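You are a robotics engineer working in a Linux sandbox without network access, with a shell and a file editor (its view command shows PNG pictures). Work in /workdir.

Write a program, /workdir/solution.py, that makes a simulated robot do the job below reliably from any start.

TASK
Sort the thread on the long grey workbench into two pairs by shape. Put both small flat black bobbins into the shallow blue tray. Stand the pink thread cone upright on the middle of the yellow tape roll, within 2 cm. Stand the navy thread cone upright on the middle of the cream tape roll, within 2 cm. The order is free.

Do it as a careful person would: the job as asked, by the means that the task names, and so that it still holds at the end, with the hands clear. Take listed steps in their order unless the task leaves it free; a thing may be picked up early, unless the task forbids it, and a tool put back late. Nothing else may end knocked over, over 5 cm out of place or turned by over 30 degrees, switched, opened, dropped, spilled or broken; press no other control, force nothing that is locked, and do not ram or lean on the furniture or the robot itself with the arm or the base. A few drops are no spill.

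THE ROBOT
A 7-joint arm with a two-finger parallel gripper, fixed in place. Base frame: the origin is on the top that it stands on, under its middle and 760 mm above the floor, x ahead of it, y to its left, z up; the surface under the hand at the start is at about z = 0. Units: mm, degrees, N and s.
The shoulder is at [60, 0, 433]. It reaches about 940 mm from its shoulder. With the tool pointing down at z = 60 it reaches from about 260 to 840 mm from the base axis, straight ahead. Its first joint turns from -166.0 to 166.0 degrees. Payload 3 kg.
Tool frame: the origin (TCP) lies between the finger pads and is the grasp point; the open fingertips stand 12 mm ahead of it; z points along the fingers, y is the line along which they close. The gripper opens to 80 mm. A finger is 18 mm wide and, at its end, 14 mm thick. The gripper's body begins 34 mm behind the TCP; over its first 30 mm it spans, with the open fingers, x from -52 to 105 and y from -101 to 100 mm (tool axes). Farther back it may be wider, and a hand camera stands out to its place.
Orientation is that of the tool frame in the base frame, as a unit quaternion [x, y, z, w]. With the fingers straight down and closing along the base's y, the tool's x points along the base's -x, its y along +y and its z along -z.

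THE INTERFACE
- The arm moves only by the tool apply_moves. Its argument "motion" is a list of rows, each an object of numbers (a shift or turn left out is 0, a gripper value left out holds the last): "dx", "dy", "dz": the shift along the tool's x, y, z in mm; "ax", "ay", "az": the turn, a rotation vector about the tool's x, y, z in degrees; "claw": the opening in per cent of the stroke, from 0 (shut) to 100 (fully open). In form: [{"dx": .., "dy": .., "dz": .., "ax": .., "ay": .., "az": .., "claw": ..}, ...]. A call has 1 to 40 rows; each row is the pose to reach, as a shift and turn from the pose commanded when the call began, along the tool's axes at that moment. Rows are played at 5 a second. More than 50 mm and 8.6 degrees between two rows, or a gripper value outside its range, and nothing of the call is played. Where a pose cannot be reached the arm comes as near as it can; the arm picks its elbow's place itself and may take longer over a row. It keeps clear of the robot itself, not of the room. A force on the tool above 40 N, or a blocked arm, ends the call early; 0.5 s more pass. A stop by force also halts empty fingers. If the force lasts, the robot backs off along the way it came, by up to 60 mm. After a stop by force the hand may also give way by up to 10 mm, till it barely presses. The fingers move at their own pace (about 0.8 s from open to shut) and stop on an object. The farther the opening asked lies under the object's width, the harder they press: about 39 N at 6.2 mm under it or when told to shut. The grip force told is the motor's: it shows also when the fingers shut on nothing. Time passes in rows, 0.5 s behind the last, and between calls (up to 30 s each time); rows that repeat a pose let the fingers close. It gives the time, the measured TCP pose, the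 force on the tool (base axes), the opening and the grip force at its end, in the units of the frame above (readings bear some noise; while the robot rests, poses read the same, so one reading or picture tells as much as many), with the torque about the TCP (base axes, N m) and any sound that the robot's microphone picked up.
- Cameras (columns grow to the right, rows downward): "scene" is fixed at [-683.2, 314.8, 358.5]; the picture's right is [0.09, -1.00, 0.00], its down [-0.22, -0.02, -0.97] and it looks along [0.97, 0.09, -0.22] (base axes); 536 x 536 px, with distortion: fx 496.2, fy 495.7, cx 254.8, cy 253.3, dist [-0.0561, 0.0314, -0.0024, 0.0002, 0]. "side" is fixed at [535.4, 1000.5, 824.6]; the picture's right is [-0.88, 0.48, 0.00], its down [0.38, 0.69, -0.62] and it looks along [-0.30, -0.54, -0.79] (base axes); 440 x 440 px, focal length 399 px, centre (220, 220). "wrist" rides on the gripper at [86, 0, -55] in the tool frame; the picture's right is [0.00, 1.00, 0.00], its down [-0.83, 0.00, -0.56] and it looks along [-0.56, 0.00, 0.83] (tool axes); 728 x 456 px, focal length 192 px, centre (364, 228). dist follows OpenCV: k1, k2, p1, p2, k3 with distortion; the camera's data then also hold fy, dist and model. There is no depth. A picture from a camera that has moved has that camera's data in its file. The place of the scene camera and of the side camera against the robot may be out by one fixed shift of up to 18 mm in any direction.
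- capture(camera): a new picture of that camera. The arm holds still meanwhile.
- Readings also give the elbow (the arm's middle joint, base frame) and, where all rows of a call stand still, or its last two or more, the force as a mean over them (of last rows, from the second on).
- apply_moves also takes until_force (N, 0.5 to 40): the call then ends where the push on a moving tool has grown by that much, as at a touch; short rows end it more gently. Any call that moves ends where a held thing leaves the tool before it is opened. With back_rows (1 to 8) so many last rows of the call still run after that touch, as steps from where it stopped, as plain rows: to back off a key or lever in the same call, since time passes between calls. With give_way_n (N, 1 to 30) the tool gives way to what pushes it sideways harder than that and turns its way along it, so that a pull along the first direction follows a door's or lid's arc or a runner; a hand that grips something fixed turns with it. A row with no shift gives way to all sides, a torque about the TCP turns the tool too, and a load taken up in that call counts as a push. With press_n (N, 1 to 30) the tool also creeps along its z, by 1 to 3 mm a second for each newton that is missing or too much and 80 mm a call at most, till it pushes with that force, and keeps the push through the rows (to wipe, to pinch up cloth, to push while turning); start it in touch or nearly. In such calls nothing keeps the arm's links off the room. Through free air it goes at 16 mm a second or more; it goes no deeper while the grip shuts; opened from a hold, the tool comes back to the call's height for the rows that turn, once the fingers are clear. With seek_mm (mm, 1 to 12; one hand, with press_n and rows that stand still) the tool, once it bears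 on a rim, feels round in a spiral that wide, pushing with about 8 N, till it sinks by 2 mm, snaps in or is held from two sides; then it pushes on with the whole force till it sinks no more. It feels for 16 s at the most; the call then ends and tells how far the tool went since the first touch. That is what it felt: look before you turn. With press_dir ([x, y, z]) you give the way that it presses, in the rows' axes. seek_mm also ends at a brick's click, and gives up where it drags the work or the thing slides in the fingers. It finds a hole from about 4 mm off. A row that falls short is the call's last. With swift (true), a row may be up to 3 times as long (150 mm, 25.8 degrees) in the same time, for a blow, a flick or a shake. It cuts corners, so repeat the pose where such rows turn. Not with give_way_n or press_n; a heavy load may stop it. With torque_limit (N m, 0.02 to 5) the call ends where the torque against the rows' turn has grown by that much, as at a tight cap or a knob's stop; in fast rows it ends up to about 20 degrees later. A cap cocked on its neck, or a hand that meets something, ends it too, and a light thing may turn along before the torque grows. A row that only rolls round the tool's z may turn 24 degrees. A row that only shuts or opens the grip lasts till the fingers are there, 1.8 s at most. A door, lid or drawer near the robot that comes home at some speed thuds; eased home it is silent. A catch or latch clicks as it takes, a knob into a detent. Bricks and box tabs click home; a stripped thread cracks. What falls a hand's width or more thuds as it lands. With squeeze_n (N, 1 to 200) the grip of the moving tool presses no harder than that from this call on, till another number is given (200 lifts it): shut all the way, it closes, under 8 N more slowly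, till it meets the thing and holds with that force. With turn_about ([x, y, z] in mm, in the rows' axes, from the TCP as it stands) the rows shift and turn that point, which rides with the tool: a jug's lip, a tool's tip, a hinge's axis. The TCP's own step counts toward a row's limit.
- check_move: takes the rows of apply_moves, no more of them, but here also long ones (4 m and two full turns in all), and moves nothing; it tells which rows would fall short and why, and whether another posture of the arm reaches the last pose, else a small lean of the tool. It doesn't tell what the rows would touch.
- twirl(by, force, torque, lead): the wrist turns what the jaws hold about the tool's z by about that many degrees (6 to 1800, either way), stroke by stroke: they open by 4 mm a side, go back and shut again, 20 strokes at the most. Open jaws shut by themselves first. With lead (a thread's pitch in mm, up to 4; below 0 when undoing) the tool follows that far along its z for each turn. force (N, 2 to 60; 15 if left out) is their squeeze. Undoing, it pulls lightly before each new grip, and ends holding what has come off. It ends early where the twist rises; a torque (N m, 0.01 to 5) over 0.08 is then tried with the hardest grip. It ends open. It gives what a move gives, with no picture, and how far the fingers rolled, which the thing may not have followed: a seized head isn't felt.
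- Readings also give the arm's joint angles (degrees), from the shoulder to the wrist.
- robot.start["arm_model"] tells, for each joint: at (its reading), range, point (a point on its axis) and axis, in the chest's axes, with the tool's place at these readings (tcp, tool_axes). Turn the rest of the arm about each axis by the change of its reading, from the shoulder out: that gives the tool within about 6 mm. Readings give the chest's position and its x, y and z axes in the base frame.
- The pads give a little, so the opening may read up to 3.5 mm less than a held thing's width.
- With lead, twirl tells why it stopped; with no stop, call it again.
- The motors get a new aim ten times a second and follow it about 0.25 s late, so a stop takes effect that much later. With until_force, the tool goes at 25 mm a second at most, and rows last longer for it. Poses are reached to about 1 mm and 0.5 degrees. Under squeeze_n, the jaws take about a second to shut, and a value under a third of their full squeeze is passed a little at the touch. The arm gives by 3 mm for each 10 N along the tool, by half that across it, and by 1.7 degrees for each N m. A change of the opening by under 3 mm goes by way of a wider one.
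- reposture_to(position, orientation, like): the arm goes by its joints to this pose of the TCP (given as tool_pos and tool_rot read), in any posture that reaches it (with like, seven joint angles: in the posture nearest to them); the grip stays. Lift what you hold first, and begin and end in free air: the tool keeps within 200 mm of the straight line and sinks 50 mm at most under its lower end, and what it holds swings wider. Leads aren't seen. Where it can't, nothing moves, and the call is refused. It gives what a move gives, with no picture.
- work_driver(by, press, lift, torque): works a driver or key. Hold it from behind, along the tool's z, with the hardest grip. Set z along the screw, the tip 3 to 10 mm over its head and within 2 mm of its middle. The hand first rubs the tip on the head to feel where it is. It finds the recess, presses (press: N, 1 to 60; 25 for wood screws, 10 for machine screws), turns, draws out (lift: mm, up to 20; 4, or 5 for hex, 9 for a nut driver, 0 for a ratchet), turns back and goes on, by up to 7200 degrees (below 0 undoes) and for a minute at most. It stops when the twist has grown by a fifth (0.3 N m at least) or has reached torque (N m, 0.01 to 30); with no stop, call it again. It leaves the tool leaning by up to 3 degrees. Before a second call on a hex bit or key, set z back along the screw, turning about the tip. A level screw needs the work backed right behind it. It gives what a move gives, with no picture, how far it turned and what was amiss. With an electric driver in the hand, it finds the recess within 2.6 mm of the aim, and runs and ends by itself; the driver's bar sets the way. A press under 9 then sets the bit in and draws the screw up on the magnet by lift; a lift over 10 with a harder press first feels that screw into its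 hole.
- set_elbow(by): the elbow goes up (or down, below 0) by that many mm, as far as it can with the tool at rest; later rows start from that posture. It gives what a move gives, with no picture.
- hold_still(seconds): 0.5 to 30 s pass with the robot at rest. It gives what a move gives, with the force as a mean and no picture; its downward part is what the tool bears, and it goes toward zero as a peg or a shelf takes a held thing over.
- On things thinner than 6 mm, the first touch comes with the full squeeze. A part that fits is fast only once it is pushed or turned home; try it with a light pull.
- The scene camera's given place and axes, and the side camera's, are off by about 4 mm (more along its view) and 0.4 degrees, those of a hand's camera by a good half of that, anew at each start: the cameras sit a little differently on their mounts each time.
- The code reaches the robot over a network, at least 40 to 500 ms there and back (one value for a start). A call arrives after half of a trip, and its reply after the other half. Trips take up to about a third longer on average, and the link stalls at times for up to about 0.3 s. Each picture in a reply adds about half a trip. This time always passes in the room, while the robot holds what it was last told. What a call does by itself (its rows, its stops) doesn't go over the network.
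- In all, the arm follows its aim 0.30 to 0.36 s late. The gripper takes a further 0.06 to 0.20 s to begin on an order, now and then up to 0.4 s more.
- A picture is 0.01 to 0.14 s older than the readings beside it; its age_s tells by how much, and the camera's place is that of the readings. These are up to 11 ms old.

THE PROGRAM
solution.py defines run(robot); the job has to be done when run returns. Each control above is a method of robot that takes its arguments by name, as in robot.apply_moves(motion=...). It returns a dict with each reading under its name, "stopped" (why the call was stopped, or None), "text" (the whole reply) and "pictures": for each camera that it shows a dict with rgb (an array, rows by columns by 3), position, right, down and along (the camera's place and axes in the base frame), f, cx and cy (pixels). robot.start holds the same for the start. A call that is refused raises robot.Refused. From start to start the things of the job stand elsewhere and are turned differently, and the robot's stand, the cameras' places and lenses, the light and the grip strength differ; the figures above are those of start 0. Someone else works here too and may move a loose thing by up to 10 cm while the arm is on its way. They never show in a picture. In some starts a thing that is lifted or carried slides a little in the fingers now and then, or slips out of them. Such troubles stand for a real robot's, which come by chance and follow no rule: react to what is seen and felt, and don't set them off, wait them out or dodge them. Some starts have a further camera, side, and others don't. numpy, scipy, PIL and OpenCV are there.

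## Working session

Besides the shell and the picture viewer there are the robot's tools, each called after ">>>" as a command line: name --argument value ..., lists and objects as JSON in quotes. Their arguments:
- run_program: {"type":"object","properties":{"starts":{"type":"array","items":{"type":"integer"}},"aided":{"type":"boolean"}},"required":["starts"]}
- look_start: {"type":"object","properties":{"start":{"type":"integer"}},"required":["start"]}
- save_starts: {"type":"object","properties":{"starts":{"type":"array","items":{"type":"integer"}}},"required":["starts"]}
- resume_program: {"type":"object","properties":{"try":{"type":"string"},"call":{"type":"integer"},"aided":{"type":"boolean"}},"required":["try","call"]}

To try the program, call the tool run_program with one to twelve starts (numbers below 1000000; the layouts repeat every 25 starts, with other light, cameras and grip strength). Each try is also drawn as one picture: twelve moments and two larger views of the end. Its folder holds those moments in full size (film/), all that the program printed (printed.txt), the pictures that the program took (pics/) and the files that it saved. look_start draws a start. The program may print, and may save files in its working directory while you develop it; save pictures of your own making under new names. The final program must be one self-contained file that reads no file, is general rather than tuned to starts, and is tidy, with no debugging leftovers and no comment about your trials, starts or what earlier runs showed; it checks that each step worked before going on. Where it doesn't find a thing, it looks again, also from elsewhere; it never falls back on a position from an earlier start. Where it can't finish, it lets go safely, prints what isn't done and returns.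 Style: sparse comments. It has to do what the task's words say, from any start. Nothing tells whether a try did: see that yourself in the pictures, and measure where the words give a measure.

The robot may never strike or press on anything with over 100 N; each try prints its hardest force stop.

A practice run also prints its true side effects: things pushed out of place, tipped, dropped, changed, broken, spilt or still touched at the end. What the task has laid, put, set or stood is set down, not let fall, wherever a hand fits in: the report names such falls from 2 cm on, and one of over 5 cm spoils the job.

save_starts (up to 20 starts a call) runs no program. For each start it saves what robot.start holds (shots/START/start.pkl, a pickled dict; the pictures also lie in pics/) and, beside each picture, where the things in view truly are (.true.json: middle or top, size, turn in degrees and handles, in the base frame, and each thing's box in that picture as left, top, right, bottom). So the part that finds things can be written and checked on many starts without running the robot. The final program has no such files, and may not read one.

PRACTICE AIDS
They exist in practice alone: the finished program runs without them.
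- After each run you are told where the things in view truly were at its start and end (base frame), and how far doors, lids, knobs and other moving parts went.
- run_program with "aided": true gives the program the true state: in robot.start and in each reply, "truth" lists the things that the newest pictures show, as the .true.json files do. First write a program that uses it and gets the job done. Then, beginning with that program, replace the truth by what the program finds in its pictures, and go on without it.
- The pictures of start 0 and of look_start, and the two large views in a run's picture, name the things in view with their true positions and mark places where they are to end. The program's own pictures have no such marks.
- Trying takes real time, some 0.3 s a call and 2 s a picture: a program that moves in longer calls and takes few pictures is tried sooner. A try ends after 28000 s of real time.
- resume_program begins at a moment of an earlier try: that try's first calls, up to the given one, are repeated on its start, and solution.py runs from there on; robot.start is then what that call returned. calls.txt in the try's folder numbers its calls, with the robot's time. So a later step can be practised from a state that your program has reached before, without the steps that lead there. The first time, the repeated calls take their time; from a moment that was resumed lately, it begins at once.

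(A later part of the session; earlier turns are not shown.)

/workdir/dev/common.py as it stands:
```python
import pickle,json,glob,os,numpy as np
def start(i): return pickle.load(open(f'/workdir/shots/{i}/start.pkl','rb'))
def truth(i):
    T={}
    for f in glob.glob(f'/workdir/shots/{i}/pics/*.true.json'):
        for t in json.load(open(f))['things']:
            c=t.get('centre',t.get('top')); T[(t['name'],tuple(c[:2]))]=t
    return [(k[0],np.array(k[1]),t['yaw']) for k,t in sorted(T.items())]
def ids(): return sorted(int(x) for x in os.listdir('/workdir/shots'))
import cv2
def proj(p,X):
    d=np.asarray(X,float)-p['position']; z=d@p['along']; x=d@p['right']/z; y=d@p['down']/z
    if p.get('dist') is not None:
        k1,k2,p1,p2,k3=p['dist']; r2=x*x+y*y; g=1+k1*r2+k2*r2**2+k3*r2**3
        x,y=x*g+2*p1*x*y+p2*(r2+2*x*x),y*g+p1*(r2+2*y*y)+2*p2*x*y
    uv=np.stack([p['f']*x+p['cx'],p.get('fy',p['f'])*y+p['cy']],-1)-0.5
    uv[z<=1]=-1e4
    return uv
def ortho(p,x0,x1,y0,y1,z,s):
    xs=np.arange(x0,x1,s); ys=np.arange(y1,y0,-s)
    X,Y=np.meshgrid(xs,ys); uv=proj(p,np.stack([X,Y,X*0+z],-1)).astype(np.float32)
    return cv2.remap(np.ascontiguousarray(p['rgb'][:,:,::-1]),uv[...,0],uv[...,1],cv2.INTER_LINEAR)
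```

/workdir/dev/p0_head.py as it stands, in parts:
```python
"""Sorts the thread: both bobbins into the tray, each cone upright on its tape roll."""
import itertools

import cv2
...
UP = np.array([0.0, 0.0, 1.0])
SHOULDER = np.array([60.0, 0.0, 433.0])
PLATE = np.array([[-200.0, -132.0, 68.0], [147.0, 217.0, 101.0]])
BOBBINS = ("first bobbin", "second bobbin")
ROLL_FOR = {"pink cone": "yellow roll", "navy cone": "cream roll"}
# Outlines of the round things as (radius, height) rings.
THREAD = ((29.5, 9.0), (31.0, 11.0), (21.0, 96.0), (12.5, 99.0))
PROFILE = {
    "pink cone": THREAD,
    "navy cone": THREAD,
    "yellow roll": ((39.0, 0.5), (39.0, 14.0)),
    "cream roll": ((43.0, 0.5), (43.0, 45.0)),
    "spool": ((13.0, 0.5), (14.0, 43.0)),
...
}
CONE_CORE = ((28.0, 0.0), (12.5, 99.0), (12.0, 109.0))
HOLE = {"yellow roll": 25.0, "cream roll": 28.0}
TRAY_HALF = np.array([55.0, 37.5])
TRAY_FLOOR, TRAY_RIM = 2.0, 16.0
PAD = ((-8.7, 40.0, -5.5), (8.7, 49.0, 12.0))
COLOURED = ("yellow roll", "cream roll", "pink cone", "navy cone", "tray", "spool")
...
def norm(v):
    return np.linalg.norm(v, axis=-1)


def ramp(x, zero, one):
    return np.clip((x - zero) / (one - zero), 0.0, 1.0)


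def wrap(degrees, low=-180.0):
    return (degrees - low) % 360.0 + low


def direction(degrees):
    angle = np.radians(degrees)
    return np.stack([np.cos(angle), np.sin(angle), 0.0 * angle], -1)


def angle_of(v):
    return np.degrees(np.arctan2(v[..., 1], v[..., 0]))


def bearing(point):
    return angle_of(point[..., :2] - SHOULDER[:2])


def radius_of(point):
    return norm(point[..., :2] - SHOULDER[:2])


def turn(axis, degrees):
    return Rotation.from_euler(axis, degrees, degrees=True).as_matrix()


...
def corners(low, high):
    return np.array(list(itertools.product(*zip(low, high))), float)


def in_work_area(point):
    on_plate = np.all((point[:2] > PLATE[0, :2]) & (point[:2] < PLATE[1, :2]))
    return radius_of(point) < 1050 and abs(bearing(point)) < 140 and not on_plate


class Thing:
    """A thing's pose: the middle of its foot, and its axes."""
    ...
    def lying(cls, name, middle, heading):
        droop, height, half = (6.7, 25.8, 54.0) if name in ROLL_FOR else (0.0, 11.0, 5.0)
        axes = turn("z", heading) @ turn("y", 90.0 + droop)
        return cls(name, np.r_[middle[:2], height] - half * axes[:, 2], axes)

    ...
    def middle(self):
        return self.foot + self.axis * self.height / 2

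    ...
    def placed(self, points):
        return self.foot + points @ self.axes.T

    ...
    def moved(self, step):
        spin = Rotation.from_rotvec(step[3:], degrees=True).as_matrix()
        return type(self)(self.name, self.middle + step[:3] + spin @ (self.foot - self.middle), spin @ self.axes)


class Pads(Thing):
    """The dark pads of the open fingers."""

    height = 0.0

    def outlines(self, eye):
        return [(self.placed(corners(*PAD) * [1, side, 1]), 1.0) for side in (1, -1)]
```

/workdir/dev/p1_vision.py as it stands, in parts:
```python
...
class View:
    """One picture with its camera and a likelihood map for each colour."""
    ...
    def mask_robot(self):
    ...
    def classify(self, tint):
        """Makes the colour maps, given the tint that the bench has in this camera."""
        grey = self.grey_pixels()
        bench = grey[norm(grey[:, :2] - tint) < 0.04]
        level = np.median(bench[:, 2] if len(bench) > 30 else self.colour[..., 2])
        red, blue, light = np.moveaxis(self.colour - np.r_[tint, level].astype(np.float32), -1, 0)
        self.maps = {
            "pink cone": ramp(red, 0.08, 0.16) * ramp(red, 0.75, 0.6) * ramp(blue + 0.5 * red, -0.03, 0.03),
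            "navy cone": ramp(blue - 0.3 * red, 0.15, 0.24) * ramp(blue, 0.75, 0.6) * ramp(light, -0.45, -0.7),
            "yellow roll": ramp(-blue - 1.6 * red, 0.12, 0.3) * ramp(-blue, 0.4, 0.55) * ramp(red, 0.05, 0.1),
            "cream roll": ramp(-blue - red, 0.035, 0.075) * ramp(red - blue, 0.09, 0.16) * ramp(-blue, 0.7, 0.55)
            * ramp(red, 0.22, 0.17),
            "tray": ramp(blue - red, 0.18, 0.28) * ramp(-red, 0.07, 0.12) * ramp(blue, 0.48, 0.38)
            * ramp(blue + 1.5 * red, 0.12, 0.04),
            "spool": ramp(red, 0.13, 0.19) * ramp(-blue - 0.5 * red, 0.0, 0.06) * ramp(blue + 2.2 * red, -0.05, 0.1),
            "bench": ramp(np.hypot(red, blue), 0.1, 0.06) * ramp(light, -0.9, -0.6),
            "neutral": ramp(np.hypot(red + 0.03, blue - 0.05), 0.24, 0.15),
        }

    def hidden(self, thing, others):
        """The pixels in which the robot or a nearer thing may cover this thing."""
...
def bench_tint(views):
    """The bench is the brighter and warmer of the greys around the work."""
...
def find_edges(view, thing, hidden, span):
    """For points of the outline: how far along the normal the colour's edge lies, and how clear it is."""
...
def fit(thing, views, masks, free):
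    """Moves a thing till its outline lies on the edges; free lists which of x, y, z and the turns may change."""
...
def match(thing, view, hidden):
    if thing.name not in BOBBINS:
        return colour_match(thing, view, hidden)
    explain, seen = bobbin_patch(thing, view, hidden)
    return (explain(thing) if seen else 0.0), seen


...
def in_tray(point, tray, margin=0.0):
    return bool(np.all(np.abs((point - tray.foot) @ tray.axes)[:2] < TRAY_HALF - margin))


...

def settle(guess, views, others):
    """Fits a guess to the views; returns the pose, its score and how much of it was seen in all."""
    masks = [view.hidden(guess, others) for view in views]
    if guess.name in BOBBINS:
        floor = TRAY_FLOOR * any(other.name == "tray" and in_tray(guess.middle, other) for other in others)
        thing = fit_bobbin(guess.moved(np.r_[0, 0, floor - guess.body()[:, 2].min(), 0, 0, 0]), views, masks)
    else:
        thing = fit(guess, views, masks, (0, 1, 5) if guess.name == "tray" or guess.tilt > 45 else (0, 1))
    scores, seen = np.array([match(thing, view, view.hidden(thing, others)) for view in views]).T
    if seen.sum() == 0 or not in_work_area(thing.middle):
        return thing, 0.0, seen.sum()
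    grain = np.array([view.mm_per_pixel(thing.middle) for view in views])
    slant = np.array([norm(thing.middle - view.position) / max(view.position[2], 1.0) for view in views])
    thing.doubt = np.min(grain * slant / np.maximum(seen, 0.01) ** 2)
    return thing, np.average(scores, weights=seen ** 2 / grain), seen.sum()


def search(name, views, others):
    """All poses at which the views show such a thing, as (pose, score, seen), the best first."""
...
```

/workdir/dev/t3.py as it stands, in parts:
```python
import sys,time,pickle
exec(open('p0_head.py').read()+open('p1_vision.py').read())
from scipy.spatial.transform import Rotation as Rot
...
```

```bash
cd /workdir/dev; python3 - <<'E'
s=open('p0_head.py').read()
s=s.replace("THREAD = ((29.5, 9.0), (31.0, 11.0), (21.0, 96.0), (12.5, 99.0))","THREAD = ((28.0, 9.0), (31.4, 12.3), (22.8, 103.7), (13.0, 106.3))")
s=s.replace("((28.0, 0.0), (12.5, 99.0), (12.0, 109.0))","((28.0, 0.0), (13.0, 106.3), (12.5, 116.4))")
s=s.replace("((39.0, 0.5), (39.0, 14.0))","((38.7, 0.5), (38.7, 14.0))").replace("((43.0, 0.5), (43.0, 45.0))","((42.7, 0.5), (42.7, 45.0))").replace('"cream roll": 28.0','"cream roll": 29.5')
s=s.replace("[55.0, 37.5]","[54.5, 37.5]").replace("((-8.7, 40.0, -5.5), (8.7, 49.0, 12.0))","((-8.9, 39.8, -5.4), (8.9, 48.8, 9.1))").replace("(6.7, 25.8, 54.0)","(4.8, 23.8, 58.2)")
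s=s.replace('''        return type(self)(self.name, self.middle + step[:3] + spin @ (self.foot - self.middle), spin @ self.axes)
''','''        return type(self)(self.name, self.middle + step[:3] + spin @ (self.foot - self.middle), spin @ self.axes)

    def distance(self, points):
        local = (points - self.foot) @ self.axes
        z = local[..., 2]
        if self.name == "tray":
            side = np.abs(box_distance(local[..., :2], 3 - TRAY_HALF, TRAY_HALF - 3)) - 3
        else:
            radii, heights = zip(*PROFILE[self.name][:3])
            side = np.hypot(local[..., 0], local[..., 1]) - np.interp(z, heights, radii)
        return corner_distance(side, np.maximum(-z, z - self.height))
''')
s=s.replace('''def in_work_area''','''def corner_distance(a, b):
    return np.hypot(np.maximum(a, 0), np.maximum(b, 0)) + np.minimum(np.maximum(a, b), 0)


def box_distance(points, low, high):
    beyond = np.maximum(low - points, points - high)
    return corner_distance(beyond[..., 0], beyond[..., 1])


def in_work_area''').replace("import itertools\n","import functools\nimport itertools\n")
open('p0_head.py','w').write(s)
s=open('p1_vision.py').read()
s=s.replace('''            "bench": ramp(''','''            "pads": ramp(light, -0.7, -1.1),
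            "bench": ramp(''')
s=s.replace('''def settle(guess, views, others):
    """Fits a guess to the views; returns the pose, its score and how much of it was seen in all."""
''','''def settle(guess, views, others, loose=False):
    """Fits a guess to the views; returns the pose, its score and how much of it was seen in all."""
''').replace('''    else:
        thing = fit(guess, views, masks, (0, 1, 5)''','''    elif loose:
        thing = fit(guess, views, masks, range(6))
    else:
        thing = fit(guess, views, masks, (0, 1, 5)''')
s+='''
def best_pose(name, views, others, near=None):
    """The most likely pose of a thing, or None if nothing is convincing."""
    solid = [other for other in others if other.name not in HOLE and other.name != "tray"]
    for thing, score, seen in search(name, views, others)[:6]:
        if thing.is_cone and len(views) > 1:
            free, free_score, _ = settle(thing, views, others, loose=True)
            if free_score > score and (norm(free.axis - thing.axis) > 0.06 or abs(free.foot[2] - thing.foot[2]) > 5):
                thing, score = free, free_score * (-5 < free.foot[2] < 80)
        if name in BOBBINS and any(other.distance(thing.middle) < 3 for other in solid):
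            continue
        if near is not None and norm(thing.middle - near) > 150:
            continue
        if score > (0.7 if name in BOBBINS else 0.62) and seen > (0.35 if near is not None else 0.3 * len(views)):
            return thing
    return None


def mount_error(views):
    """How far the wrist camera sits from its given place, in tool axes, going by the open fingers' pads."""
    errors = []
    for view in views:
        tcp, axes, _ = view.hand
        nothing = np.zeros(view.size, np.uint8)
        pads = fit(Pads("pads", tcp, axes), [view], [nothing], (0, 1, 2))
        errors.append((find_edges(view, pads, nothing, 2)[3].mean(), (tcp - pads.foot) @ axes))
    clearest = max(clear for clear, _ in errors)
    if clearest < 0.25:
        return np.zeros(3)
    return np.median([error for clear, error in errors if clear > 0.8 * clearest], axis=0)

'''
open('p1_vision.py','w').write(s)
E
cat > p2_plan.py <<'E'

# Planning. A hand pose is (x, y, z, heading, lean, tilt): the wrist camera looks along the heading,
# the tilt turns the fingers toward it, and the lean turns them about it.

def tool_axes(pose):
    return turn("ZXY", pose[..., 3:] * [1, 1, -1] + [0, 0, 180])


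def pose_of(position, axes):
    heading, lean, pitch = Rotation.from_matrix(axes).as_euler("ZXY", degrees=True).T
    heading = wrap(heading, bearing(position) - 135.0)
    return np.concatenate([position, np.stack([heading, lean, wrap(180.0 - pitch)], -1)], -1)


def at_height(pose, height):
    pose = pose.copy()
    pose[..., 2] = height
    return pose


def shifted(pose, shift):
    return pose + np.r_[shift, 0.0, 0.0, 0.0]


def in_hand(thing, pose):
    axes = tool_axes(pose)
    return Thing(thing.name, (thing.foot - pose[:3]) @ axes, axes.T @ thing.axes)


def in_room(thing, pose):
    axes = tool_axes(pose)
    return Thing(thing.name, pose[:3] + axes @ thing.foot, axes @ thing.axes)


def between(poses, step, twist):
    """Poses along the straight legs of a path, without its first."""
    path = []
    for start, end in zip(poses, poses[1:]):
        change = end - start
        count = int(max(1, np.ceil(norm(change[:3]) / step), np.ceil(norm(change[3:]) / twist)))
        path.extend(np.linspace(start, end, count + 1)[1:])
    return np.array(path)


def shell(low, high, spacing=11.0):
    lines = [np.linspace(a, b, int(np.ceil((b - a) / spacing)) + 1) for a, b in zip(low, high)]
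    points = np.array(list(itertools.product(*lines)))
    return points[np.any((points == low) | (points == high), 1)]


@functools.lru_cache(None)
def hand_points(gap):
    """Points on the fingers, and on the body with its camera, in tool axes."""
    finger = np.vstack([shell((-9, gap / 2, -6), (9, gap / 2 + 14, 12), 7.0),
                        corners((-10, gap / 2 + 12, -17), (10, gap / 2 + 20, -17)),
                        corners((-11, gap / 2 + 12, -34), (11, gap / 2 + 26, -25))])
    palm = shell((-17, -101, -102), (17, 101, -34))
    palm = palm[np.isin(palm[:, 2], np.unique(palm[:, 2])[[0, 3, 5, -1]])]
    palm[:, 0] *= np.interp(palm[:, 2], (-102, -34), (1.6, 1.0))
    camera = shell((-14, -14, -14), (14, 14, 14), 14.0) @ turn("y", 34.0) + [88, 0, -67]
    return (np.vstack([finger, finger * [1, -1, 1]]),
            np.vstack([palm, camera, [[60, 0, -72], [42, 0, -80]], shell((-53, -16, -84), (-28, 16, -44), 16.0)]))


def arm_shape(poses):
    """How much reach is to spare at each pose, and balls that enclose the wrist and the forearm."""
    upper, fore = 326.6, 392.8
    axes = tool_axes(poses)
    ahead = axes[..., 2]
    back = poses[:, :3] - 207.0 * ahead
    left = np.cross(back - SHOULDER, ahead)
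    left /= norm(left)[:, None] + 1e-9
    wrist = back + 88.0 * np.cross(left, ahead)
    span = norm(wrist - SHOULDER)
    line = (wrist - SHOULDER) / span[:, None]
    at_wrist = np.arccos(np.clip((fore ** 2 + span ** 2 - upper ** 2) / (2 * fore * span), -1, 1))
    bend = np.degrees(np.arccos(np.clip((line * ahead).sum(1), -1, 1)) - at_wrist) - 12.1
    roll = poses[:, 3] - bearing(poses)
    spare = np.min([718.0 - span, span - 218.0, 2 * (bend + 29.0), 2 * (roll + 108.0), 2 * (207.0 - roll)], 0)
    to_elbow = np.cross(line, left) * np.sin(at_wrist)[:, None] - line * np.cos(at_wrist)[:, None]
    balls = [(poses[:, :3] + axes @ centre, size) for centre, size in
             (([0, 0, -135], 52), ([0, -55, -128], 36), ([0, 70, -108], 26), ([0, 0, -205], 60))]
    balls += [(wrist + up * to_elbow + side * left, size) for up, side, size in
              ((0, 0, 60), (0, 65, 58), (75, 85, 50), (150, 60, 60), (220, 0, 65))]
    return spare, np.stack([centre for centre, _ in balls], 1), np.array([size for _, size in balls], float)


def clearances(poses, gap, things, load=None):
    """For each pose, the least distance from the bench, the robot's stand and each thing."""
    fingers, body = hand_points(gap)
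    local = np.vstack([fingers, body] + ([] if load is None else [load.body(whole=True)[::4]]))
    _, centres, sizes = arm_shape(poses)
    points = np.concatenate([poses[:, None, :3] + local @ tool_axes(poses).transpose(0, 2, 1), centres], 1)
    sizes = np.r_[np.zeros(len(local)), sizes]
    xy, z = points[..., :2], points[..., 2]
    low = z - sizes
    bench = np.where(low[:, :len(fingers)].min(1) < -0.5, -1.0, low[:, len(fingers):].min(1))
    plate = corner_distance(box_distance(xy, PLATE[0, :2], PLATE[1, :2]), z - PLATE[1, 2])
    socket = corner_distance(box_distance(xy, np.array([-100, -95]), np.array([75, 95])), z - 210.0)
    column, post = radius_of(points) - 78.0, norm(xy - [-165.0, 165.0]) - 50.0
    distances = [np.min([plate, socket, column, post], 0)] + [thing.distance(points) for thing in things]
    return np.stack([bench] + [(distance - sizes).min(1) for distance in distances], 1)


def crowding(clear):
    penalty = 14.0 / np.clip(clear, 1.0, 50.0) - 14.0 / 50.0
    return np.where(clear.min(-1) > 2.0, penalty.sum(-1), np.inf)


def pose_costs(poses, gap, things):
    """How awkward each pose is when come to from above; infinite if it can't be taken."""
    spare = np.minimum(arm_shape(poses)[0], arm_shape(at_height(poses, np.maximum(poses[:, 2] + 55, 100)))[0])
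    able = spare > 0
    roll = poses[:, 3] - bearing(poses)
    costs = (8.0 / (np.clip(spare, 0, 40) + 3) + (poses[:, 5] / 40) ** 2 + (poses[:, 4] / 15) ** 2
             + 0.5 * np.abs(roll) / 180)
    costs[~able] = np.inf
    if able.any():
        costs[able] += crowding(clearances(poses[able], gap, things))
    return costs


def opening_for(thing):
    if thing.is_cone:
        return 80.0 if thing.tilt < 45 else 68.0
    return 36.0


def grasps(thing):
    """Hand poses that hold the thing between the pads."""
    if thing.is_cone:
        tilts = np.arange(-45, 46, 7.5) if thing.tilt < 20 else np.arange(-127.5, 128, 7.5)
        heading, tilt = np.array(list(itertools.product(np.arange(0, 360, 7.5), tilts))).T
        slope = np.radians(np.minimum(np.abs(tilt), 85.0))
        depth = np.maximum(52.0, 109.0 - (30.5 - 20.5 * np.sin(slope)) / np.cos(slope))
        lie = turn("ZY", [angle_of(thing.axis), thing.tilt])
        axes = lie @ turn("ZY", np.c_[heading, 180.0 - tilt])
        keep = (axes[:, 2, 2] < -0.5) & (np.abs(axes[:, 2, 1]) < 0.4)
        return pose_of(thing.foot + depth[keep, None] * thing.axis, axes[keep])
    headings = np.arange(0, 360, 7.5) if thing.tilt < 45 else angle_of(thing.axis) + np.arange(0, 360, 90)
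    holds = [(tilt, 3.0) for tilt in (0, -10, 10, -20, 20, -28, 28, -35)] + [(tilt, 10.0) for tilt in (-30, -35, -40)]
    heading, tilt, ahead = np.array([(h, *hold) for h in headings for hold in holds]).T
    sin, cos = np.sin(np.radians(tilt)), np.cos(np.radians(tilt))
    position = thing.middle - (ahead * sin)[:, None] * direction(heading)
    position[:, 2] = thing.body()[:, 2].min() + 12.2 * cos + 9.0 * np.abs(sin) + 0.8
    return pose_of(position, turn("ZY", np.c_[heading, 180.0 - tilt]))


def stance(thing, pose, upright):
    """In tool axes: the point of a held thing that is set on a spot, and the way that is up then."""
    if upright:
        point, up = thing.foot, thing.axis
    else:
        point, up = np.r_[thing.middle[:2], max(0.0, thing.body(whole=True)[:, 2].min())], UP
    axes = tool_axes(pose)
    return (point - pose[:3]) @ axes, up @ axes


def set_downs(point, up, spots, headings):
    pitch = np.degrees(np.arctan2(-up[0], up[2]))
    lean = np.degrees(np.arcsin(up[1]))
    axes = turn("ZXY", [(heading, lean, pitch) for heading in headings])
    return np.vstack([pose_of(spot - axes @ point, axes) for spot in spots])


def top_of(roll):
    return roll.foot + roll.height * UP


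class Goal:
    """Spots where a thing may be set down: on a support, or on the bench if that is None."""

    def __init__(self, name, support, spots, upright, gap):
        self.name, self.support, self.spots, self.upright, self.gap = name, support, spots, upright, gap

    @classmethod
    def final(cls, name, things):
        if name in ROLL_FOR:
            return cls(name, ROLL_FOR[name], [top_of(things[ROLL_FOR[name]])], True, 80.0)
        slots = [(x, y, TRAY_FLOOR) for x, y in ((-17, -9), (17, 9), (-17, 9), (17, -9), (0, -14), (0, 14),
                                                 (-30, 0), (30, 0))]
        return cls(name, "tray", things["tray"].placed(np.array(slots)), False, 29.0)

    def options(self, thing, pose, others):
        """The poses, best first, with their costs, at which a thing held like this can be set down."""
        poses = set_downs(*stance(thing, pose, self.upright), self.spots,
                          np.arange(0, 360, 7.5 if len(self.spots) == 1 else 15))
        costs = pose_costs(poses, self.gap, others)
        load = in_hand(thing, pose)
        if self.support == "tray":
            middles = poses[:, :3] + tool_axes(poses) @ load.middle
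            costs += 0.3 * crowding(np.stack([other.distance(middles) - 11.0 for other in others], 1))
        elif thing.is_cone and not self.upright:
            outward = ((tool_axes(poses) @ load.axis) * direction(bearing(poses))).sum(1)
            costs += 3.0 * (1.0 + outward)
        order = np.argsort(costs)[:np.isfinite(costs).sum()]
        return poses[order], costs[order]


def apart_from(things, name):
    return [thing for thing in things.values() if thing.name != name]


def plans(goal, things):
    """Ways to bring a thing to its goal, as (cost, grasp, set-down), the best first."""
    thing, others = things[goal.name], apart_from(things, goal.name)
    poses = grasps(thing)
    costs = pose_costs(poses, opening_for(thing), others)
    endings, found = {}, []
    for index in np.argsort(costs)[:np.isfinite(costs).sum()]:
        if found and len(endings) > 3 and costs[index] > min(plan[0] for plan in found) - 0.7 * min(
                ending[1][0] for ending in endings.values() if len(ending[1])):
            break
        key = tuple(np.round(np.concatenate(stance(thing, poses[index], goal.upright)), 2))
        if key not in endings:
            endings[key] = goal.options(thing, poses[index], others)
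        ends, end_costs = endings[key]
        if len(ends):
            found.append((costs[index] + end_costs[0], poses[index], ends[0]))
    return sorted(found, key=lambda plan: plan[0])


def best_order(names, things):
    """The order of the jobs in which the cones are least in the way."""
    @functools.lru_cache(None)
    def cost(name, standing):
        world = {**things, **{cone: Thing(cone, top_of(things[ROLL_FOR[cone]])) for cone in standing}}
        found = plans(Goal.final(name, world), world)
        return found[0][0] if found else 100.0

    def total(order):
        return sum(cost(name, frozenset(order[:k]) & frozenset(ROLL_FOR)) * (1 - 0.001 * k) - 0.1 * k * names.index(name)
                   for k, name in enumerate(order))

    return min(itertools.permutations(names), key=total) if len(names) > 1 else names


def depth_in(area, points):
    return np.array([cv2.pointPolygonTest(area, (float(x), float(y)), True) for x, y in points[:, :2]])


def route(start, end, gap, things, area, load=None):
    """A path up, across and down to the end. A load stays low, over the bench and away from other things."""
    change = end - start
    across = np.r_[direction(angle_of(change) + 90.0), 0.0, 0.0, 0.0]
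    detours = [[]]
    if norm(change[:2]) > 40:
        detours += [[start + share * change + side * across for share in shares]
                    for side in (60, -60, 120, -120, 190, -190) for shares in ((0.5,), (0.2, 0.8))]
    passed = [thing for thing in things if min(norm(thing.middle[:2] - p[:2]) for p in (start, end)) > 35]
    lowest = end[2] if load is not None else max(min(start[2], end[2]), 150.0 * (norm(change[:2]) > 15))
    best_cost, best = np.inf, None
    for rise, detour in itertools.product((0, 20, 40, 65, 95, 130, 170), detours):
        height = lowest + rise
        first = at_height(start, max(height, start[2]))
        way = [first] + [at_height(via, height) for via in detour] + [at_height(end, max(height, end[2]))]
        cost = rise / (150.0 if load is None else 40.0) + norm(np.diff(way, axis=0)[:, :2]).sum() / 300.0
        if cost >= best_cost:
            continue
        poses = between([first] + way, 18.0, 9.0)
        if arm_shape(poses)[0].min() < min(0.0, arm_shape(start[None])[0][0]) - 4.0:
            continue
        clear = clearances(poses, gap, things, load).min(0)
        cost += crowding(clear - (12.0 if load is not None else 9.0))
        if load is not None:
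            middles = poses[:, :3] + tool_axes(poses) @ load.middle
            cost += max(0.0, -depth_in(area, middles).min()) / 15.0
            cost += sum(0.25 * ramp(thing.distance(at_height(middles, thing.middle[2])), 20 + load.height / 2, 0).sum()
                        for thing in passed)
        else:
            cost += max(0.0, -depth_in(area, np.array(way[1:])).min() - 60.0) / 15.0 * bool(detour)
        if cost < best_cost:
            best_cost, best = cost, way + [end]
    return best

E
cat > p3_act.py <<'E'

# Acting

class Trouble(Exception):
    """A step did not work."""


class Arm:
    def __init__(self, robot):
        self.robot = robot
        self.read(robot.start)

    def read(self, reply):
        self.pose = pose_of(np.array(reply["tool_pos"], float), Rotation.from_quat(reply["tool_rot"]).as_matrix())
        self.gap = reply["finger_gap"]
        self.joints = reply["joint angles"]
        return reply["stopped"]

    @staticmethod
    def rows(origin, poses):
        axes = tool_axes(origin)
        turns = Rotation.from_matrix(axes.T @ tool_axes(poses)).as_rotvec(degrees=True)
        for k in range(1, len(turns)):
            if norm(turns[k] - turns[k - 1]) > 180:
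                turns[k] *= 1 - 360.0 / norm(turns[k])
        values = np.c_[(poses[:, :3] - origin[:3]) @ axes, turns]
        return [dict(zip(("dx", "dy", "dz", "ax", "ay", "az"), row)) for row in values.tolist()]

    def can_follow(self, path):
        for coarse in itertools.count(1):
            poses = between([self.pose] + path, 40.0 * coarse, 12.0 * coarse)
            if len(poses) <= 40:
                return "would fall short" not in self.robot.check_move(motion=self.rows(self.pose, poses))["text"]

    def play(self, path, step, **options):
        """Moves along a path; returns why it stopped early, or None."""
        origin, poses = self.pose, between([self.pose] + path, step, 7.0)
        while len(poses):
            turned = np.cumsum(norm(np.diff(np.vstack([origin, poses])[:, 3:], axis=0)))
            count = min(40, int(np.searchsorted(turned, 120.0)))
            stopped = self.read(self.robot.apply_moves(motion=self.rows(origin, poses[:count]), **options))
            if stopped:
                return stopped
            origin, poses = poses[count - 1], poses[count:]
        return None

    def follow(self, path, step=36.0, **options):
        stopped = self.play(path, step, **options)
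        if stopped or norm(self.pose[:3] - path[-1][:3]) > 8:
            raise Trouble(stopped or "the hand fell short of its aim")

    def touch_down(self, lowest):
        """Sinks gently till something takes the push; tells whether that happened."""
        return self.play([at_height(self.pose, lowest)], 1.6, until_force=3.0) is not None

    def set_gap(self, gap):
        if gap == 0 or abs(gap - self.gap) > 3:
            self.read(self.robot.apply_moves(motion=[{"claw": float(np.clip(gap / 0.8, 0, 100))}] * 2))

    def wait(self, seconds):
        self.read(self.robot.hold_still(seconds=seconds))

    def untwist(self):
        """High in free air, takes the plain elbow-up posture if the joints have strayed from it."""
        if abs(self.joints[2]) > 40 or abs(self.joints[4]) > 60:
            swing = float(bearing(self.pose))
            try:
                self.read(self.robot.reposture_to(
                    position=self.pose[:3].tolist(),
                    orientation=Rotation.from_matrix(tool_axes(self.pose)).as_quat().tolist(),
                    like=[swing, 0.0, 0.0, 130.0, 0.0, 60.0, swing - float(self.pose[3])]))
            except self.robot.Refused:
                pass


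class Job:
    def __init__(self, robot):
        self.robot = robot
        self.arm = Arm(robot)
        self.things = {}
        self.bench_points = [SHOULDER[:2]]
        self.load = None
        self.tint = None
        self.mount = None

    @property
    def area(self):
        """The part of the bench on which things have been seen."""
        return cv2.convexHull(np.array(self.bench_points, np.float32))

    @property
    def carried(self):
        return in_room(self.load, self.arm.pose)

    def path_to(self, pose):
        return route(self.arm.pose, pose, round(self.arm.gap), list(self.things.values()), self.area, self.load)

    def travel(self, path):
        self.arm.follow(path, 36.0 if self.load is None else 20.0)
        self.check_load()

    def try_to_reach(self, pose):
        path = self.path_to(pose)
        if path is None or not self.arm.can_follow(path):
            return False
        self.travel(path)
        return True

    def check_load(self):
        if self.load is not None and self.arm.gap < (36.0 if self.load.is_cone else 5.0):
            raise Trouble(f"the {self.load.name} slipped out of the fingers")

    def snap(self):
        picture = self.robot.capture(camera="wrist")["pictures"]["wrist"]
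        view = View(picture, (self.arm.pose[:3], tool_axes(self.arm.pose), self.arm.gap))
        if self.mount is not None:
            view.position += view.hand[1] @ self.mount
            view.classify(self.tint)
        return view

    def calibrate(self, views):
        self.tint = bench_tint(views)
        for view in views:
            view.classify(self.tint)
        self.mount = mount_error(views)
        for view in views:
            view.position += view.hand[1] @ self.mount
            view.mask_robot()

    def sightings(self, names):
        """Rough places of things, going by the fixed cameras."""
        places = []
        for camera in self.robot.start["pictures"]:
            if camera != "wrist":
                view = View(self.robot.capture(camera=camera)["pictures"][camera])
                view.classify(bench_tint([view]))
                found = [best_pose(name, [view], apart_from(self.things, name)) for name in names]
                places += [thing.middle for thing in found if thing is not None]
        return places

    def views_from(self, stations):
        """Wrist pictures from high poses, each given as (bearing, radius, height, turn of the hand)."""
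        views = []
        for swing, radius, height, roll in stations:
            position = at_height(SHOULDER + radius * direction(swing), height)
            if self.try_to_reach(np.r_[position, swing + roll, 0.0, -20.0 if radius < 600 else -10.0]):
                if not views:
                    self.arm.untwist()
                views.append(self.snap())
        return views

    def find_all(self, views):
        if not views:
            raise Trouble("no place to look from can be reached")
        if self.mount is None:
            self.calibrate(views)
        found = {}
        for name in COLOURED + COLOURED + BOBBINS:
            others = apart_from(found, name)
            if name in found and not found[name].is_cone:
                found[name] = settle(found[name], views, others)[0]
            else:
                thing = best_pose(name, views, others)
                if thing is not None:
                    found[name] = thing
        self.things = found

    def missing(self):
        return [name for name in COLOURED[:-1] + BOBBINS if name not in self.things]

    def survey(self):
        """Finds everything anew from above, and looks from more places for what is missing."""
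        self.rise()
        self.arm.set_gap(80.0)
        places = [thing.middle for thing in self.things.values()] or self.sightings(COLOURED) or [self.arm.pose[:3]]
        swing = np.clip(np.median(bearing(np.array(places))), -90, 90)
        views = self.views_from([(swing - 15, 400, 360, -10), (swing + 15, 400, 360, 10)])
        self.find_all(views)
        if len(self.things) < 3:
            views += self.views_from([(swing, 320, 400, 0) for swing in (80, 40, 0, -40, -80)])
            self.find_all(views)
        if self.things:
            far = np.mean(sorted((thing.middle for thing in self.things.values()), key=radius_of)[-3:], 0)
            radius = np.clip(radius_of(far), 480, 690)
            views += self.views_from([(bearing(far) + 8, radius, 320, 15), (bearing(far) - 8, radius, 320, -15)])
            self.find_all(views)
        if self.missing():
            tall = [thing.middle for thing in self.things.values() if thing.height > 40]
            for place in self.sightings(self.missing()) + tall:
                radius = np.clip(radius_of(place), 340, 700)
                closer = self.views_from([(bearing(place), radius, 270, roll) for roll in (60, 170)])
                for name in self.missing() if closer else ():
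                    thing = best_pose(name, closer, apart_from(self.things, name))
                    if thing is not None:
                        self.things[name] = thing
                if not self.missing():
                    break
        self.bench_points += [thing.middle[:2] for thing in self.things.values()]

    def look(self, target):
        """Updates the things from one wrist picture; tells whether it shows the target."""
        view = self.snap()
        extra = []
        if self.load is not None:
            if self.load.is_cone:
                cone, score, _ = settle(self.carried, [view], [], loose=True)
                if norm(cone.foot - self.carried.foot) > 3:
                    cone, score, _ = settle(cone, [view], [], loose=True)
                if score < 0.6:
                    raise Trouble(f"the {cone.name} is not seen in the hand")
                self.load = in_hand(cone, self.arm.pose)
            extra = [self.carried]
        shown = False
        for name in sorted(self.things, key=lambda name: (name not in ROLL_FOR, name != target)):
            old, others = self.things[name], apart_from(self.things, name) + extra
            if name != target and (norm(old.middle - view.position) > 420
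                                   or match(old, view, view.hidden(old, others))[1] < 0.7):
                continue
            new, score, seen = settle(old, [view], others)
            if score < 0.55 or seen < 0.1:
                new = None
            if new is None or (score < 0.75 and norm(new.middle - old.middle) > 4):
                new = best_pose(name, [view], others, near=old.middle) or new
            if new is not None and (name == target or new.doubt < old.doubt
                                    or norm(new.middle - old.middle) > 4 + 2 * new.doubt):
                self.things[name] = new
                shown |= name == target
        return shown

    def look_around_for(self, target):
        if self.look(target):
            return
        here = self.arm.pose
        for side in (180, 90, -90, 0):
            if self.try_to_reach(shifted(here, 75 * direction(here[3] + side) + 25 * UP)) and self.look(target):
                return
        raise Trouble(f"the {target} is no longer where it was")

    def rise(self):
        """Draws the empty hand straight up from between the things."""
        for height in (100.0, 150.0, 200.0):
            pose = at_height(self.arm.pose, height)
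            if self.arm.pose[2] < height - 5 and arm_shape(pose[None])[0][0] > -4:
                self.arm.play([pose], 20.0)

    def approach(self, goal):
        """Brings the open hand above the best grasp that the arm can take, and returns that grasp."""
        thing = self.things[goal.name]
        refused = []
        for _, grasp, end in plans(goal, self.things):
            if len(refused) == 12:
                break
            if any(norm(grasp[3:] - other[3:]) < 6 + len(refused) for other in refused):
                continue
            above = at_height(grasp, max(thing.body(whole=True)[:, 2].max() + 32.0, 100.0))
            path = self.path_to(above)
            onward = [grasp, above, at_height(end, end[2] + 25.0), end]
            if path is not None and self.arm.can_follow(path + onward[:2 if radius_of(end) < 330 else 4]):
                self.travel(path[:-1])
                self.arm.set_gap(opening_for(thing))
                return grasp
            refused.append(grasp)
        return None

    def close_in(self, name, grasp):
        """Lowers the fingers round a thing, looking at each stage; False if things have moved meanwhile."""
        planned = self.things[name]
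        top = planned.body(whole=True)[:, 2].max()
        stages = [top + 22.0, grasp[2]] if planned.is_cone else [95.0, grasp[2] + 30.0]
        for height in [h for h in stages if h < self.arm.pose[2] - 12] + [grasp[2]]:
            if not self.look(name):
                self.rise()
                self.look_around_for(name)
                return False
            thing = self.things[name]
            aim = shifted(grasp, (thing.middle - planned.middle) * [1, 1, 0])
            tight = clearances(aim[None], opening_for(thing), apart_from(self.things, name)).min() < 0.5
            if norm(aim - grasp) > 8 or norm(thing.axis - planned.axis) > 0.15 or tight:
                self.rise()
                return False
            if norm(at_height(aim, height) - self.arm.pose) > 1.5:
                path = [at_height(aim, self.arm.pose[2]), at_height(aim, height)]
                if self.arm.play(path, 5.0, until_force=4.0) and self.arm.pose[2] > grasp[2] + 3.0:
                    raise Trouble(f"the hand met something on its way down to the {name}")
        return True

    def pick(self, make_goal):
        """Grips the goal's thing; returns False if there is no way to bring it there."""
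        for _ in range(5):
            goal = make_goal()
            grasp = self.approach(goal)
            if grasp is None:
                return False
            if self.close_in(goal.name, grasp):
                break
        else:
            raise Trouble(f"the {goal.name} did not stay in its place")
        thing = self.things[goal.name]
        if not thing.is_cone and self.arm.pose[2] > grasp[2] + 0.7:
            self.arm.touch_down(grasp[2])
        self.arm.set_gap(0.0)
        low, high = (40.0, 54.0) if thing.is_cone else (6.0, 24.0)
        if not low < self.arm.gap < high:
            self.arm.set_gap(opening_for(thing))
            raise Trouble(f"the fingers missed the {goal.name}")
        self.load = in_hand(self.things.pop(goal.name), self.arm.pose)
        self.load.foot[1] -= self.load.middle[1]
        return True

    def carry(self, goal):
        """Brings the load to just above its goal; returns the pose at which to set it down."""
        ends, costs = goal.options(self.carried, self.arm.pose, list(self.things.values()))
        for end in ends[np.argsort(costs + np.abs(ends[:, 3] - self.arm.pose[3]) / 400)][:10]:
            path = self.path_to(at_height(end, end[2] + (26.0 if self.load.is_cone else 38.0)))
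            if path is not None and self.arm.can_follow(path + [end]):
                self.travel(path)
                return end
        raise Trouble(f"there is no way to set the {goal.name} down")

    def seat(self, roll):
        """Lowers the held cone till it rests level on the roll's middle; False if the roll has moved."""
        planned = self.things[roll].foot
        # The foot spans the hole only just, so it tips in unless it is well centred.
        slack = max(0.7, CONE_CORE[0][0] - HOLE[roll] - 1.0)
        for attempt in range(9):
            spot = top_of(self.things[roll])
            aim = set_downs(self.load.foot, self.load.axis, [spot], [self.arm.pose[3]])[0]
            above = at_height(aim, aim[2] + 6.0)
            height = max(self.arm.pose[2], above[2])
            self.arm.play([at_height(self.arm.pose, height), at_height(aim, height), above], 4.0, until_force=6.0)
            self.check_load()
            touched = self.arm.touch_down(aim[2] - 6.0)
            self.check_load()
            if not self.look(roll) or norm(self.things[roll].foot - planned) > 12:
                return False
            cone = self.carried
            miss = cone.foot - top_of(self.things[roll])
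            if touched and abs(miss[2]) < 4 and norm(miss[:2]) < slack + 0.1 * attempt and cone.tilt < 1.5:
                return True
        raise Trouble(f"the {self.load.name} could not be centred on the {roll}")

    def lower(self, end, support):
        """Lowers the load till it touches; False if its support has moved."""
        planned = self.things.get(support)
        self.arm.play([at_height(end, end[2] + 9.0)], 5.0, until_force=4.0)
        self.check_load()
        self.arm.touch_down(end[2] - 6.0)
        self.check_load()
        if support is None:
            return True
        if not self.look(support) or norm(self.things[support].foot - planned.foot) > 6:
            return False
        return in_tray(self.carried.middle, self.things[support], 12.0)

    def release(self, gap):
        thing, self.load = self.carried, None
        if thing.is_cone:
            self.arm.set_gap(self.arm.gap + 10.0)
            self.arm.wait(1.0)
        self.arm.set_gap(gap)
        self.things[thing.name] = thing
        self.rise()

    def place(self, make_goal):
        for _ in range(6):
            goal = make_goal()
            end = self.carry(goal)
            if goal.support is not None:
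                planned = self.things[goal.support]
                self.look_around_for(goal.support)
                seen = self.things[goal.support]
                if norm(seen.body() - planned.body()).max() > 8 or norm(self.arm.pose[:2] - end[:2]) > 10:
                    continue
                end = shifted(end, seen.foot - planned.foot)
            if self.seat(goal.support) if goal.support in HOLE else self.lower(end, goal.support):
                self.release(goal.gap)
                return
            self.travel([shifted(self.arm.pose, 32.0 * UP)])
        raise Trouble(f"the {goal.name} could not be set down")

    def aside(self, name, upright, keep_off=None):
        """A goal on free bench within easy reach."""
        grid = np.mgrid[-200:900:35, -900:900:35, 0:1].reshape(3, -1).T.astype(float)
        room = np.min([thing.distance(grid + 8 * UP) for thing in apart_from(self.things, name)], 0)
        merit = (np.minimum(room, 150) + 2 * np.minimum(depth_in(self.area, grid), 30)
                 - 0.4 * np.abs(radius_of(grid) - 560))
        if keep_off is not None:
            merit += np.minimum(norm(grid - keep_off), 260)
        return Goal(name, None, grid[np.argsort(-merit)[:6]], upright, 80.0 if name in ROLL_FOR else 36.0)

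    def transfer(self, make_goal):
        if not self.pick(make_goal):
            return False
        self.place(make_goal)
        return True

    def make_room_for(self, name):
        """Where a thing can't go straight to its goal, moves it, or a cone in the way, to a handier place."""
        thing = self.things[name]
        places = [thing.middle, self.things[ROLL_FOR.get(name, "tray")].middle]
        if self.transfer(lambda: self.aside(name, thing.is_cone and thing.tilt < 20)):
            return True
        pairs = [(norm(self.things[cone].middle - place), cone, place)
                 for cone in ROLL_FOR if cone != name and cone in self.things for place in places]
        return any(self.transfer(lambda: self.aside(cone, self.things[cone].tilt < 20, place))
                   for distance, cone, place in sorted(pairs, key=lambda pair: pair[0]) if distance < 260)

    def let_go(self):
        """Ends with empty fingers, setting down what they still hold."""
        if self.load is None:
            return
        try:
            self.arm.wait(1.0)
            self.check_load()
            self.place(lambda: self.aside(self.load.name, self.load.is_cone and self.carried.tilt < 45))
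        except (Trouble, self.robot.Refused):
            if self.load is not None and self.arm.gap > 5.0:
                self.arm.touch_down(13.0)
                self.release(opening_for(self.carried))
        self.load = None

    def is_done(self, name):
        thing, support = self.things.get(name), self.things.get(ROLL_FOR.get(name, "tray"))
        if thing is None or support is None:
            return False
        if not thing.is_cone:
            return in_tray(thing.middle, support, 9.0)
        miss = thing.foot - top_of(support)
        return thing.tilt < 4.0 and norm(miss[:2]) < 10.0 and abs(miss[2]) < 6.0

    def open_jobs(self):
        return [name for name in BOBBINS + tuple(ROLL_FOR) if not self.is_done(name)]

    def ready_jobs(self):
        return [name for name in self.open_jobs() if name in self.things and ROLL_FOR.get(name, "tray") in self.things]

    def work(self):
        """Does the open jobs, as far as that goes without a new survey."""
        while self.ready_jobs():
            order = best_order(self.ready_jobs(), self.things)
            moved = next((name for name in order if self.transfer(lambda: Goal.final(name, self.things))), None)
            if moved is None:
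                return any(self.make_room_for(name) for name in order)
            if not self.look(moved) or not self.is_done(moved):
                raise Trouble(f"the {moved} is not seen in its place")
        return True

    def run(self):
        idle = 0
        for _ in range(16):
            try:
                self.survey()
                if not self.open_jobs():
                    return
                if not self.ready_jobs() or not self.work():
                    idle += 1
                if idle == 2:
                    return
            except (Trouble, self.robot.Refused) as trouble:
                print(f"Looking again: {trouble}")
                self.let_go()


def run(robot):
    job = Job(robot)
    job.run()
    job.rise()
    for name in job.open_jobs():
        place = f"upright on the {ROLL_FOR[name]}" if name in ROLL_FOR else "in the tray"
        print(f"Not done: the {name} is not seen {place}.")
    if not job.open_jobs():
        print("Done: both bobbins lie in the tray and both cones stand on their rolls.")
E
cat > harness.py <<'E'


# ---- development harness
import time as _time, pickle as _pickle, traceback as _tb
_NM={'pink thread cone':'pink cone','navy thread cone':'navy cone','yellow tape roll':'yellow roll','masking tape roll':'cream roll','bobbin tray':'tray','thread spool':'spool','full bobbin':'bobbin'}
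_S={'truth':[],'t':0,'n':0,'log':[],'job':None}
np.set_printoptions(precision=1,suppress=True,linewidth=200)
def _P(*a): open('out.txt','a').write('[%d %.0fs] '%(_S['n'],_S['t'])+' '.join(map(str,a))+'\n')
def _true(name,near=None):
    c=[(np.array(t.get('centre',t.get('top'))),t.get('tilt',0)) for t in _S['truth'] if _NM.get(t['name'],'?') in name]
    return min(c,key=lambda x:0 if near is None else norm(x[0][:2]-near[:2])) if c else None
def _err(t):
    m=t.foot+t.axis*54.6 if t.is_cone else t.middle; x=_true(t.name,m)
    return '%s%s%s%s'%(t.name[:4],np.round(m).astype(int),'' if t.tilt<.05 else ' tilt%.1f'%t.tilt,'' if x is None else ' e%s'%((m-x[0])[:2])+(' T%d'%x[1] if x[1] else ''))
class _R:
    def __init__(s,r): s._r=r; s.start=r.start; s.Refused=r.Refused
    def __getattr__(s,k):
        f=getattr(s._r,k)
        def g(**kw):
            _S['n']+=1
            try: r=f(**kw)
            except s.Refused as e: _P('REFUSED',k,e); raise
            _S['truth']=r.get('truth',_S['truth']); _S['t']=r.get('t',_S['t'])
            if k=='check_move' and 'would fall' in r['text']: _P('check',r['text'][:200])
            if k=='reposture_to': _P('reposture',r['joint angles'])
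            if r.get('stopped') and 'as was asked' not in r['stopped']: _P('STOP',r['stopped'][:90],r.get('tool_pos'),r.get('wrist_force'),r.get('finger_gap'))
            if k=='capture':
                j=_S['job']; p=dict(r['pictures'][kw['camera']]); p['rgb']=cv2.imencode('.png',p['rgb'])[1]
                _S['log'].append(dict(n=_S['n'],cam=kw['camera'],pic=p,pose=j.arm.pose,gap=j.arm.gap,truth=_S['truth'],mount=j.mount,tint=j.tint,
                    things={n:(t.foot,t.axes) for n,t in j.things.items()},load=None if j.load is None else (j.load.name,j.load.foot,j.load.axes),
                    stack=[x.name for x in _tb.extract_stack() if x.name not in('g','w')][-5:]))
            return r
        return g
def _wrap(c,n,after):
    f=getattr(c,n)
    def w(s,*a,**k):
        r=f(s,*a,**k); after(s,r,*a); return r
    setattr(c,n,w)
_wrap(Job,'__init__',lambda s,r,*a:_S.update(job=s))
_wrap(Job,'calibrate',lambda s,r,*a:_P('mount',s.mount,'tint',s.tint*100))
_wrap(Job,'survey',lambda s,r:_P('survey',' | '.join(_err(t) for t in s.things.values()),'missing',s.missing(),'open',len(s.open_jobs())))
def _look(s,r,t):
    x=''
    if s.load is not None and s.load.is_cone:
        c=s.carried; x='held '+_err(c)+' gap %.1f'%s.arm.gap
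        if t in HOLE:
            x+=' miss %s'%(c.foot-top_of(s.things[t]))
            if _true(c.name) and _true(t): x+=' true %s'%(_true(c.name)[0]-_true(t)[0])[:2]
    _P('  look z%.0f'%s.arm.pose[2],'' if r else 'NOTSEEN',_err(s.things[t]),x)
_wrap(Job,'look',_look)
_wrap(Job,'approach',lambda s,r,g:_P('approach',g.name,g.support,r,'' if r is None else 'roll %.0f clear %s'%(r[3]-bearing(r),clearances(r[None],opening_for(s.things[g.name]),apart_from(s.things,g.name)).min().round(1)),np.round(s.arm.joints).astype(int)))
_wrap(Job,'pick',lambda s,r,g:_P('pick',r,s.arm.pose,s.arm.gap))
_wrap(Job,'carry',lambda s,r,g:_P('carry',r,'roll %.0f'%(r[3]-bearing(r)),s.arm.gap,np.round(s.arm.joints).astype(int)))
_wrap(Job,'let_go',lambda s,r:_P('let_go'))
_run=run
def print(*a): _P('SAY',*a)
def run(robot):
    t0=_time.time()
    try:
        r=_R(robot); _S['truth']=robot.start.get('truth',[])
        if 'prelude' in globals(): prelude(r)
        _run(r)
    except Exception: _P(_tb.format_exc()); raise
    finally:
        _P('real %.0f cpu %.0f'%(_time.time()-t0,_time.process_time())); _pickle.dump(_S['log'],open('log.pkl','wb'))
E
cat > build.sh <<'E'
#!/bin/bash
cd /workdir/dev; cat p0_head.py p1_vision.py p2_plan.py p3_act.py > sol.py; cat sol.py "$@" > ../solution.py; python3 -m py_compile ../solution.py; rm -rf ../__pycache__
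E
chmod +x build.sh; ./build.sh harness.py
cat > t_plan.py <<'E'
import sys,time
from common import truth
from sol import *
np.set_printoptions(precision=0,suppress=True,linewidth=200)
N={'pink':'pink cone','navy':'navy cone','yell':'yellow roll','mask':'cream roll','bobb':'tray','thre':'spool'}
def world(i):
    T={}
    for n,c,y in truth(i):
        n=N.get(n[:4]) or BOBBINS[BOBBINS[0] in T]; T[n]=Thing(n,np.r_[c,0],turn('z',y))
    return T
if __name__=='__main__':
  for i in map(int,sys.argv[1:]):
    T=world(i); t0=time.time(); o=best_order(list(BOBBINS+tuple(ROLL_FOR)),T); t1=time.time()-t0; s=''
    area=cv2.convexHull(np.array([t.foot[:2] for t in T.values()]+[SHOULDER[:2]],np.float32))
    for n in o:
        p=plans(Goal.final(n,T),T)
        if not p: s+=' | %s NONE'%n[:2]; continue
        c,g,e=p[0]; ld=in_hand(T[n],g); r=route(g,at_height(e,e[2]+(26 if ld.is_cone else 38)),45 if ld.is_cone else 20,apart_from(T,n),area,ld)
        s+=' | %s %.1f t%.0f r%.0f>%.0f %s'%(n[:2],c,g[5],g[3]-bearing(g),e[3]-bearing(e),'NOROUTE' if r is None else 'h%.0f/%d'%(r[0][2]-g[2],len(r)-3)); T[n]=in_room(ld,e)
    print(i,'%.0fs'%t1,s)
E
python3 t_plan.py $(seq 0 24)
```

```text
0 2s  | fi 3.5 t0 r38>-34 h105/1 | se 5.3 t0 r-39>-33 h60/0 | pi 0.4 t0 r-2>-4 h60/0 | na 2.5 t38 r-3>-3 h91/0
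1 3s  | fi 2.8 t0 r3>77 h60/1 | pi 0.4 t0 r-3>-1 h60/1 | se 4.6 t0 r32>79 h60/0 | na 1.2 t22 r-2>2 h91/0
2 3s  | fi 3.1 t-10 r-8>70 h60/0 | pi 0.5 t-8 r-3>0 h60/0 | na 2.8 t38 r28>1 h91/0 | se 4.4 t0 r-12>73 h60/1
3 3s  | fi 4.0 t-10 r2>61 h60/1 | se 5.7 t0 r60>64 h60/0 | pi 0.5 t-8 r2>2 h60/0 | na 3.1 t38 r-0>-32 h91/0
4 3s  | fi 3.3 t-10 r-10>76 h60/0 | se 4.8 t0 r-64>79 h60/0 | pi 0.5 t-8 r2>1 h80/1 | na 1.3 t22 r2>-1 h91/0
5 1s  | fi 5.2 t-20 r24>153 h105/0 | pi 0.4 t0 r-4>-2 h60/0 | na 1.3 t22 r3>4 h91/0 | se 10.8 t-35 r206>154 h80/2
6 3s  | fi 2.6 t0 r-2>-55 h80/1 | se 4.7 t0 r119>-57 h80/0 | pi 1.2 t22 r2>-3 h60/0 | na 0.5 t-8 r1>2 h71/0
7 3s  | fi 3.5 t0 r-4>34 h80/1 | se 5.1 t0 r-11>36 h105/2 | pi 0.5 t-8 r2>1 h40/1 | na 0.8 t15 r2>-1 h91/0
8 3s  | fi 3.9 t-10 r-66>-34 h60/0 | se 5.5 t0 r5>-37 h80/0 | pi 0.5 t8 r-3>-1 h60/0 | na 0.4 t0 r3>-3 h71/0
9 4s  | se 3.5 t-10 r89>-59 h80/2 | na 0.4 t0 r1>-2 h91/0 | fi 4.9 t0 r-61>-61 h80/2 | pi 0.8 t15 r0>-1 h60/0
10 3s  | fi 3.3 t0 r3>-24 h60/0 | se 4.9 t0 r-3>-26 h60/0 | pi 1.9 t30 r1>2 h60/0 | na 1.0 t-22 r1>-2 h71/0
11 3s  | fi 2.8 t0 r-8>-46 h60/0 | se 4.0 t0 r-36>-48 h60/1 | pi 0.7 t15 r-1>-2 h60/0 | na 0.5 t-8 r-4>-0 h71/1
12 3s  | pi 1.1 t-22 r-0>-2 h40/0 | fi 3.4 t0 r16>85 h60/0 | se 4.8 t0 r14>89 h80/0 | na 1.7 t30 r4>2 h91/0
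13 3s  | se 3.2 t0 r-3>81 h60/0 | pi 2.4 t-38 r2>-1 h40/0 | fi 6.5 t-20 r28>-96 h60/0 | na 1.7 t30 r-2>-3 h91/0
14 4s  | pi 0.6 t-8 r-3>-2 h40/0 | fi 3.6 t0 r21>-70 h60/0 | na 0.4 t-0 r-3>3 h91/0 | se 5.3 t0 r-3>-67 h80/1
15 3s  | fi 2.6 t0 r-2>51 h60/0 | se 4.0 t0 r1>53 h60/1 | pi 0.8 t-15 r-18>1 h40/0 | na 2.2 t30 r1>-1 h91/0
16 3s  | fi 3.1 t0 r66>-31 h60/0 | se 4.5 t0 r-1>-33 h60/0 | pi 1.3 t22 r-1>-0 h60/0 | na 1.7 t-30 r-0>4 h71/0
17 3s  | fi 4.3 t10 r151>55 NOROUTE | pi 0.4 t-0 r-2>1 h60/0 | se 4.4 t0 r-11>57 h80/0 | na 1.1 t22 r1>3 h91/0
18 3s  | fi 4.4 t-30 r-6>56 h80/0 | pi 0.5 t-8 r0>3 h60/0 | na 0.5 t8 r-1>2 h91/0 | se 4.1 t0 r-3>54 h60/1
19 3s  | fi 3.5 t-10 r5>93 h60/1 | pi 0.6 t0 r48>-3 h60/0 | se 4.4 t0 r2>-85 h105/1 | na 1.2 t22 r0>2 h91/0
20 4s  | fi 2.6 t0 r-8>-56 h105/2 | se 4.5 t0 r44>-58 h80/1 | pi 0.5 t0 r4>3 h60/0 | na 0.4 t0 r-0>-1 h71/0
21 4s  | pi 0.6 t8 r-52>-2 h80/2 | fi 3.0 t0 r17>-21 h60/0 | na 0.7 t-8 r2>-3 h71/1 | se 5.1 t10 r-48>-22 h60/1
22 4s  | fi 4.7 t-30 r38>-82 h60/2 | pi 3.0 t38 r40>-2 h60/0 | se 4.2 t0 r2>-80 h60/1 | na 1.2 t-22 r0>2 h71/0
23 3s  | na 0.5 t-8 r-2>3 h71/0 | fi 2.5 t0 r-0>-53 h60/0 | pi 0.5 t7 r4>2 h60/1 | se 4.0 t0 r-22>-55 h60/1
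24 4s  | fi 5.1 t-10 r45>5 h60/1 | pi 0.5 t8 r-3>-1 h60/0 | se 8.5 t10 r136>20 h80/0 | na 0.4 t-0 r3>1 h71/0
```

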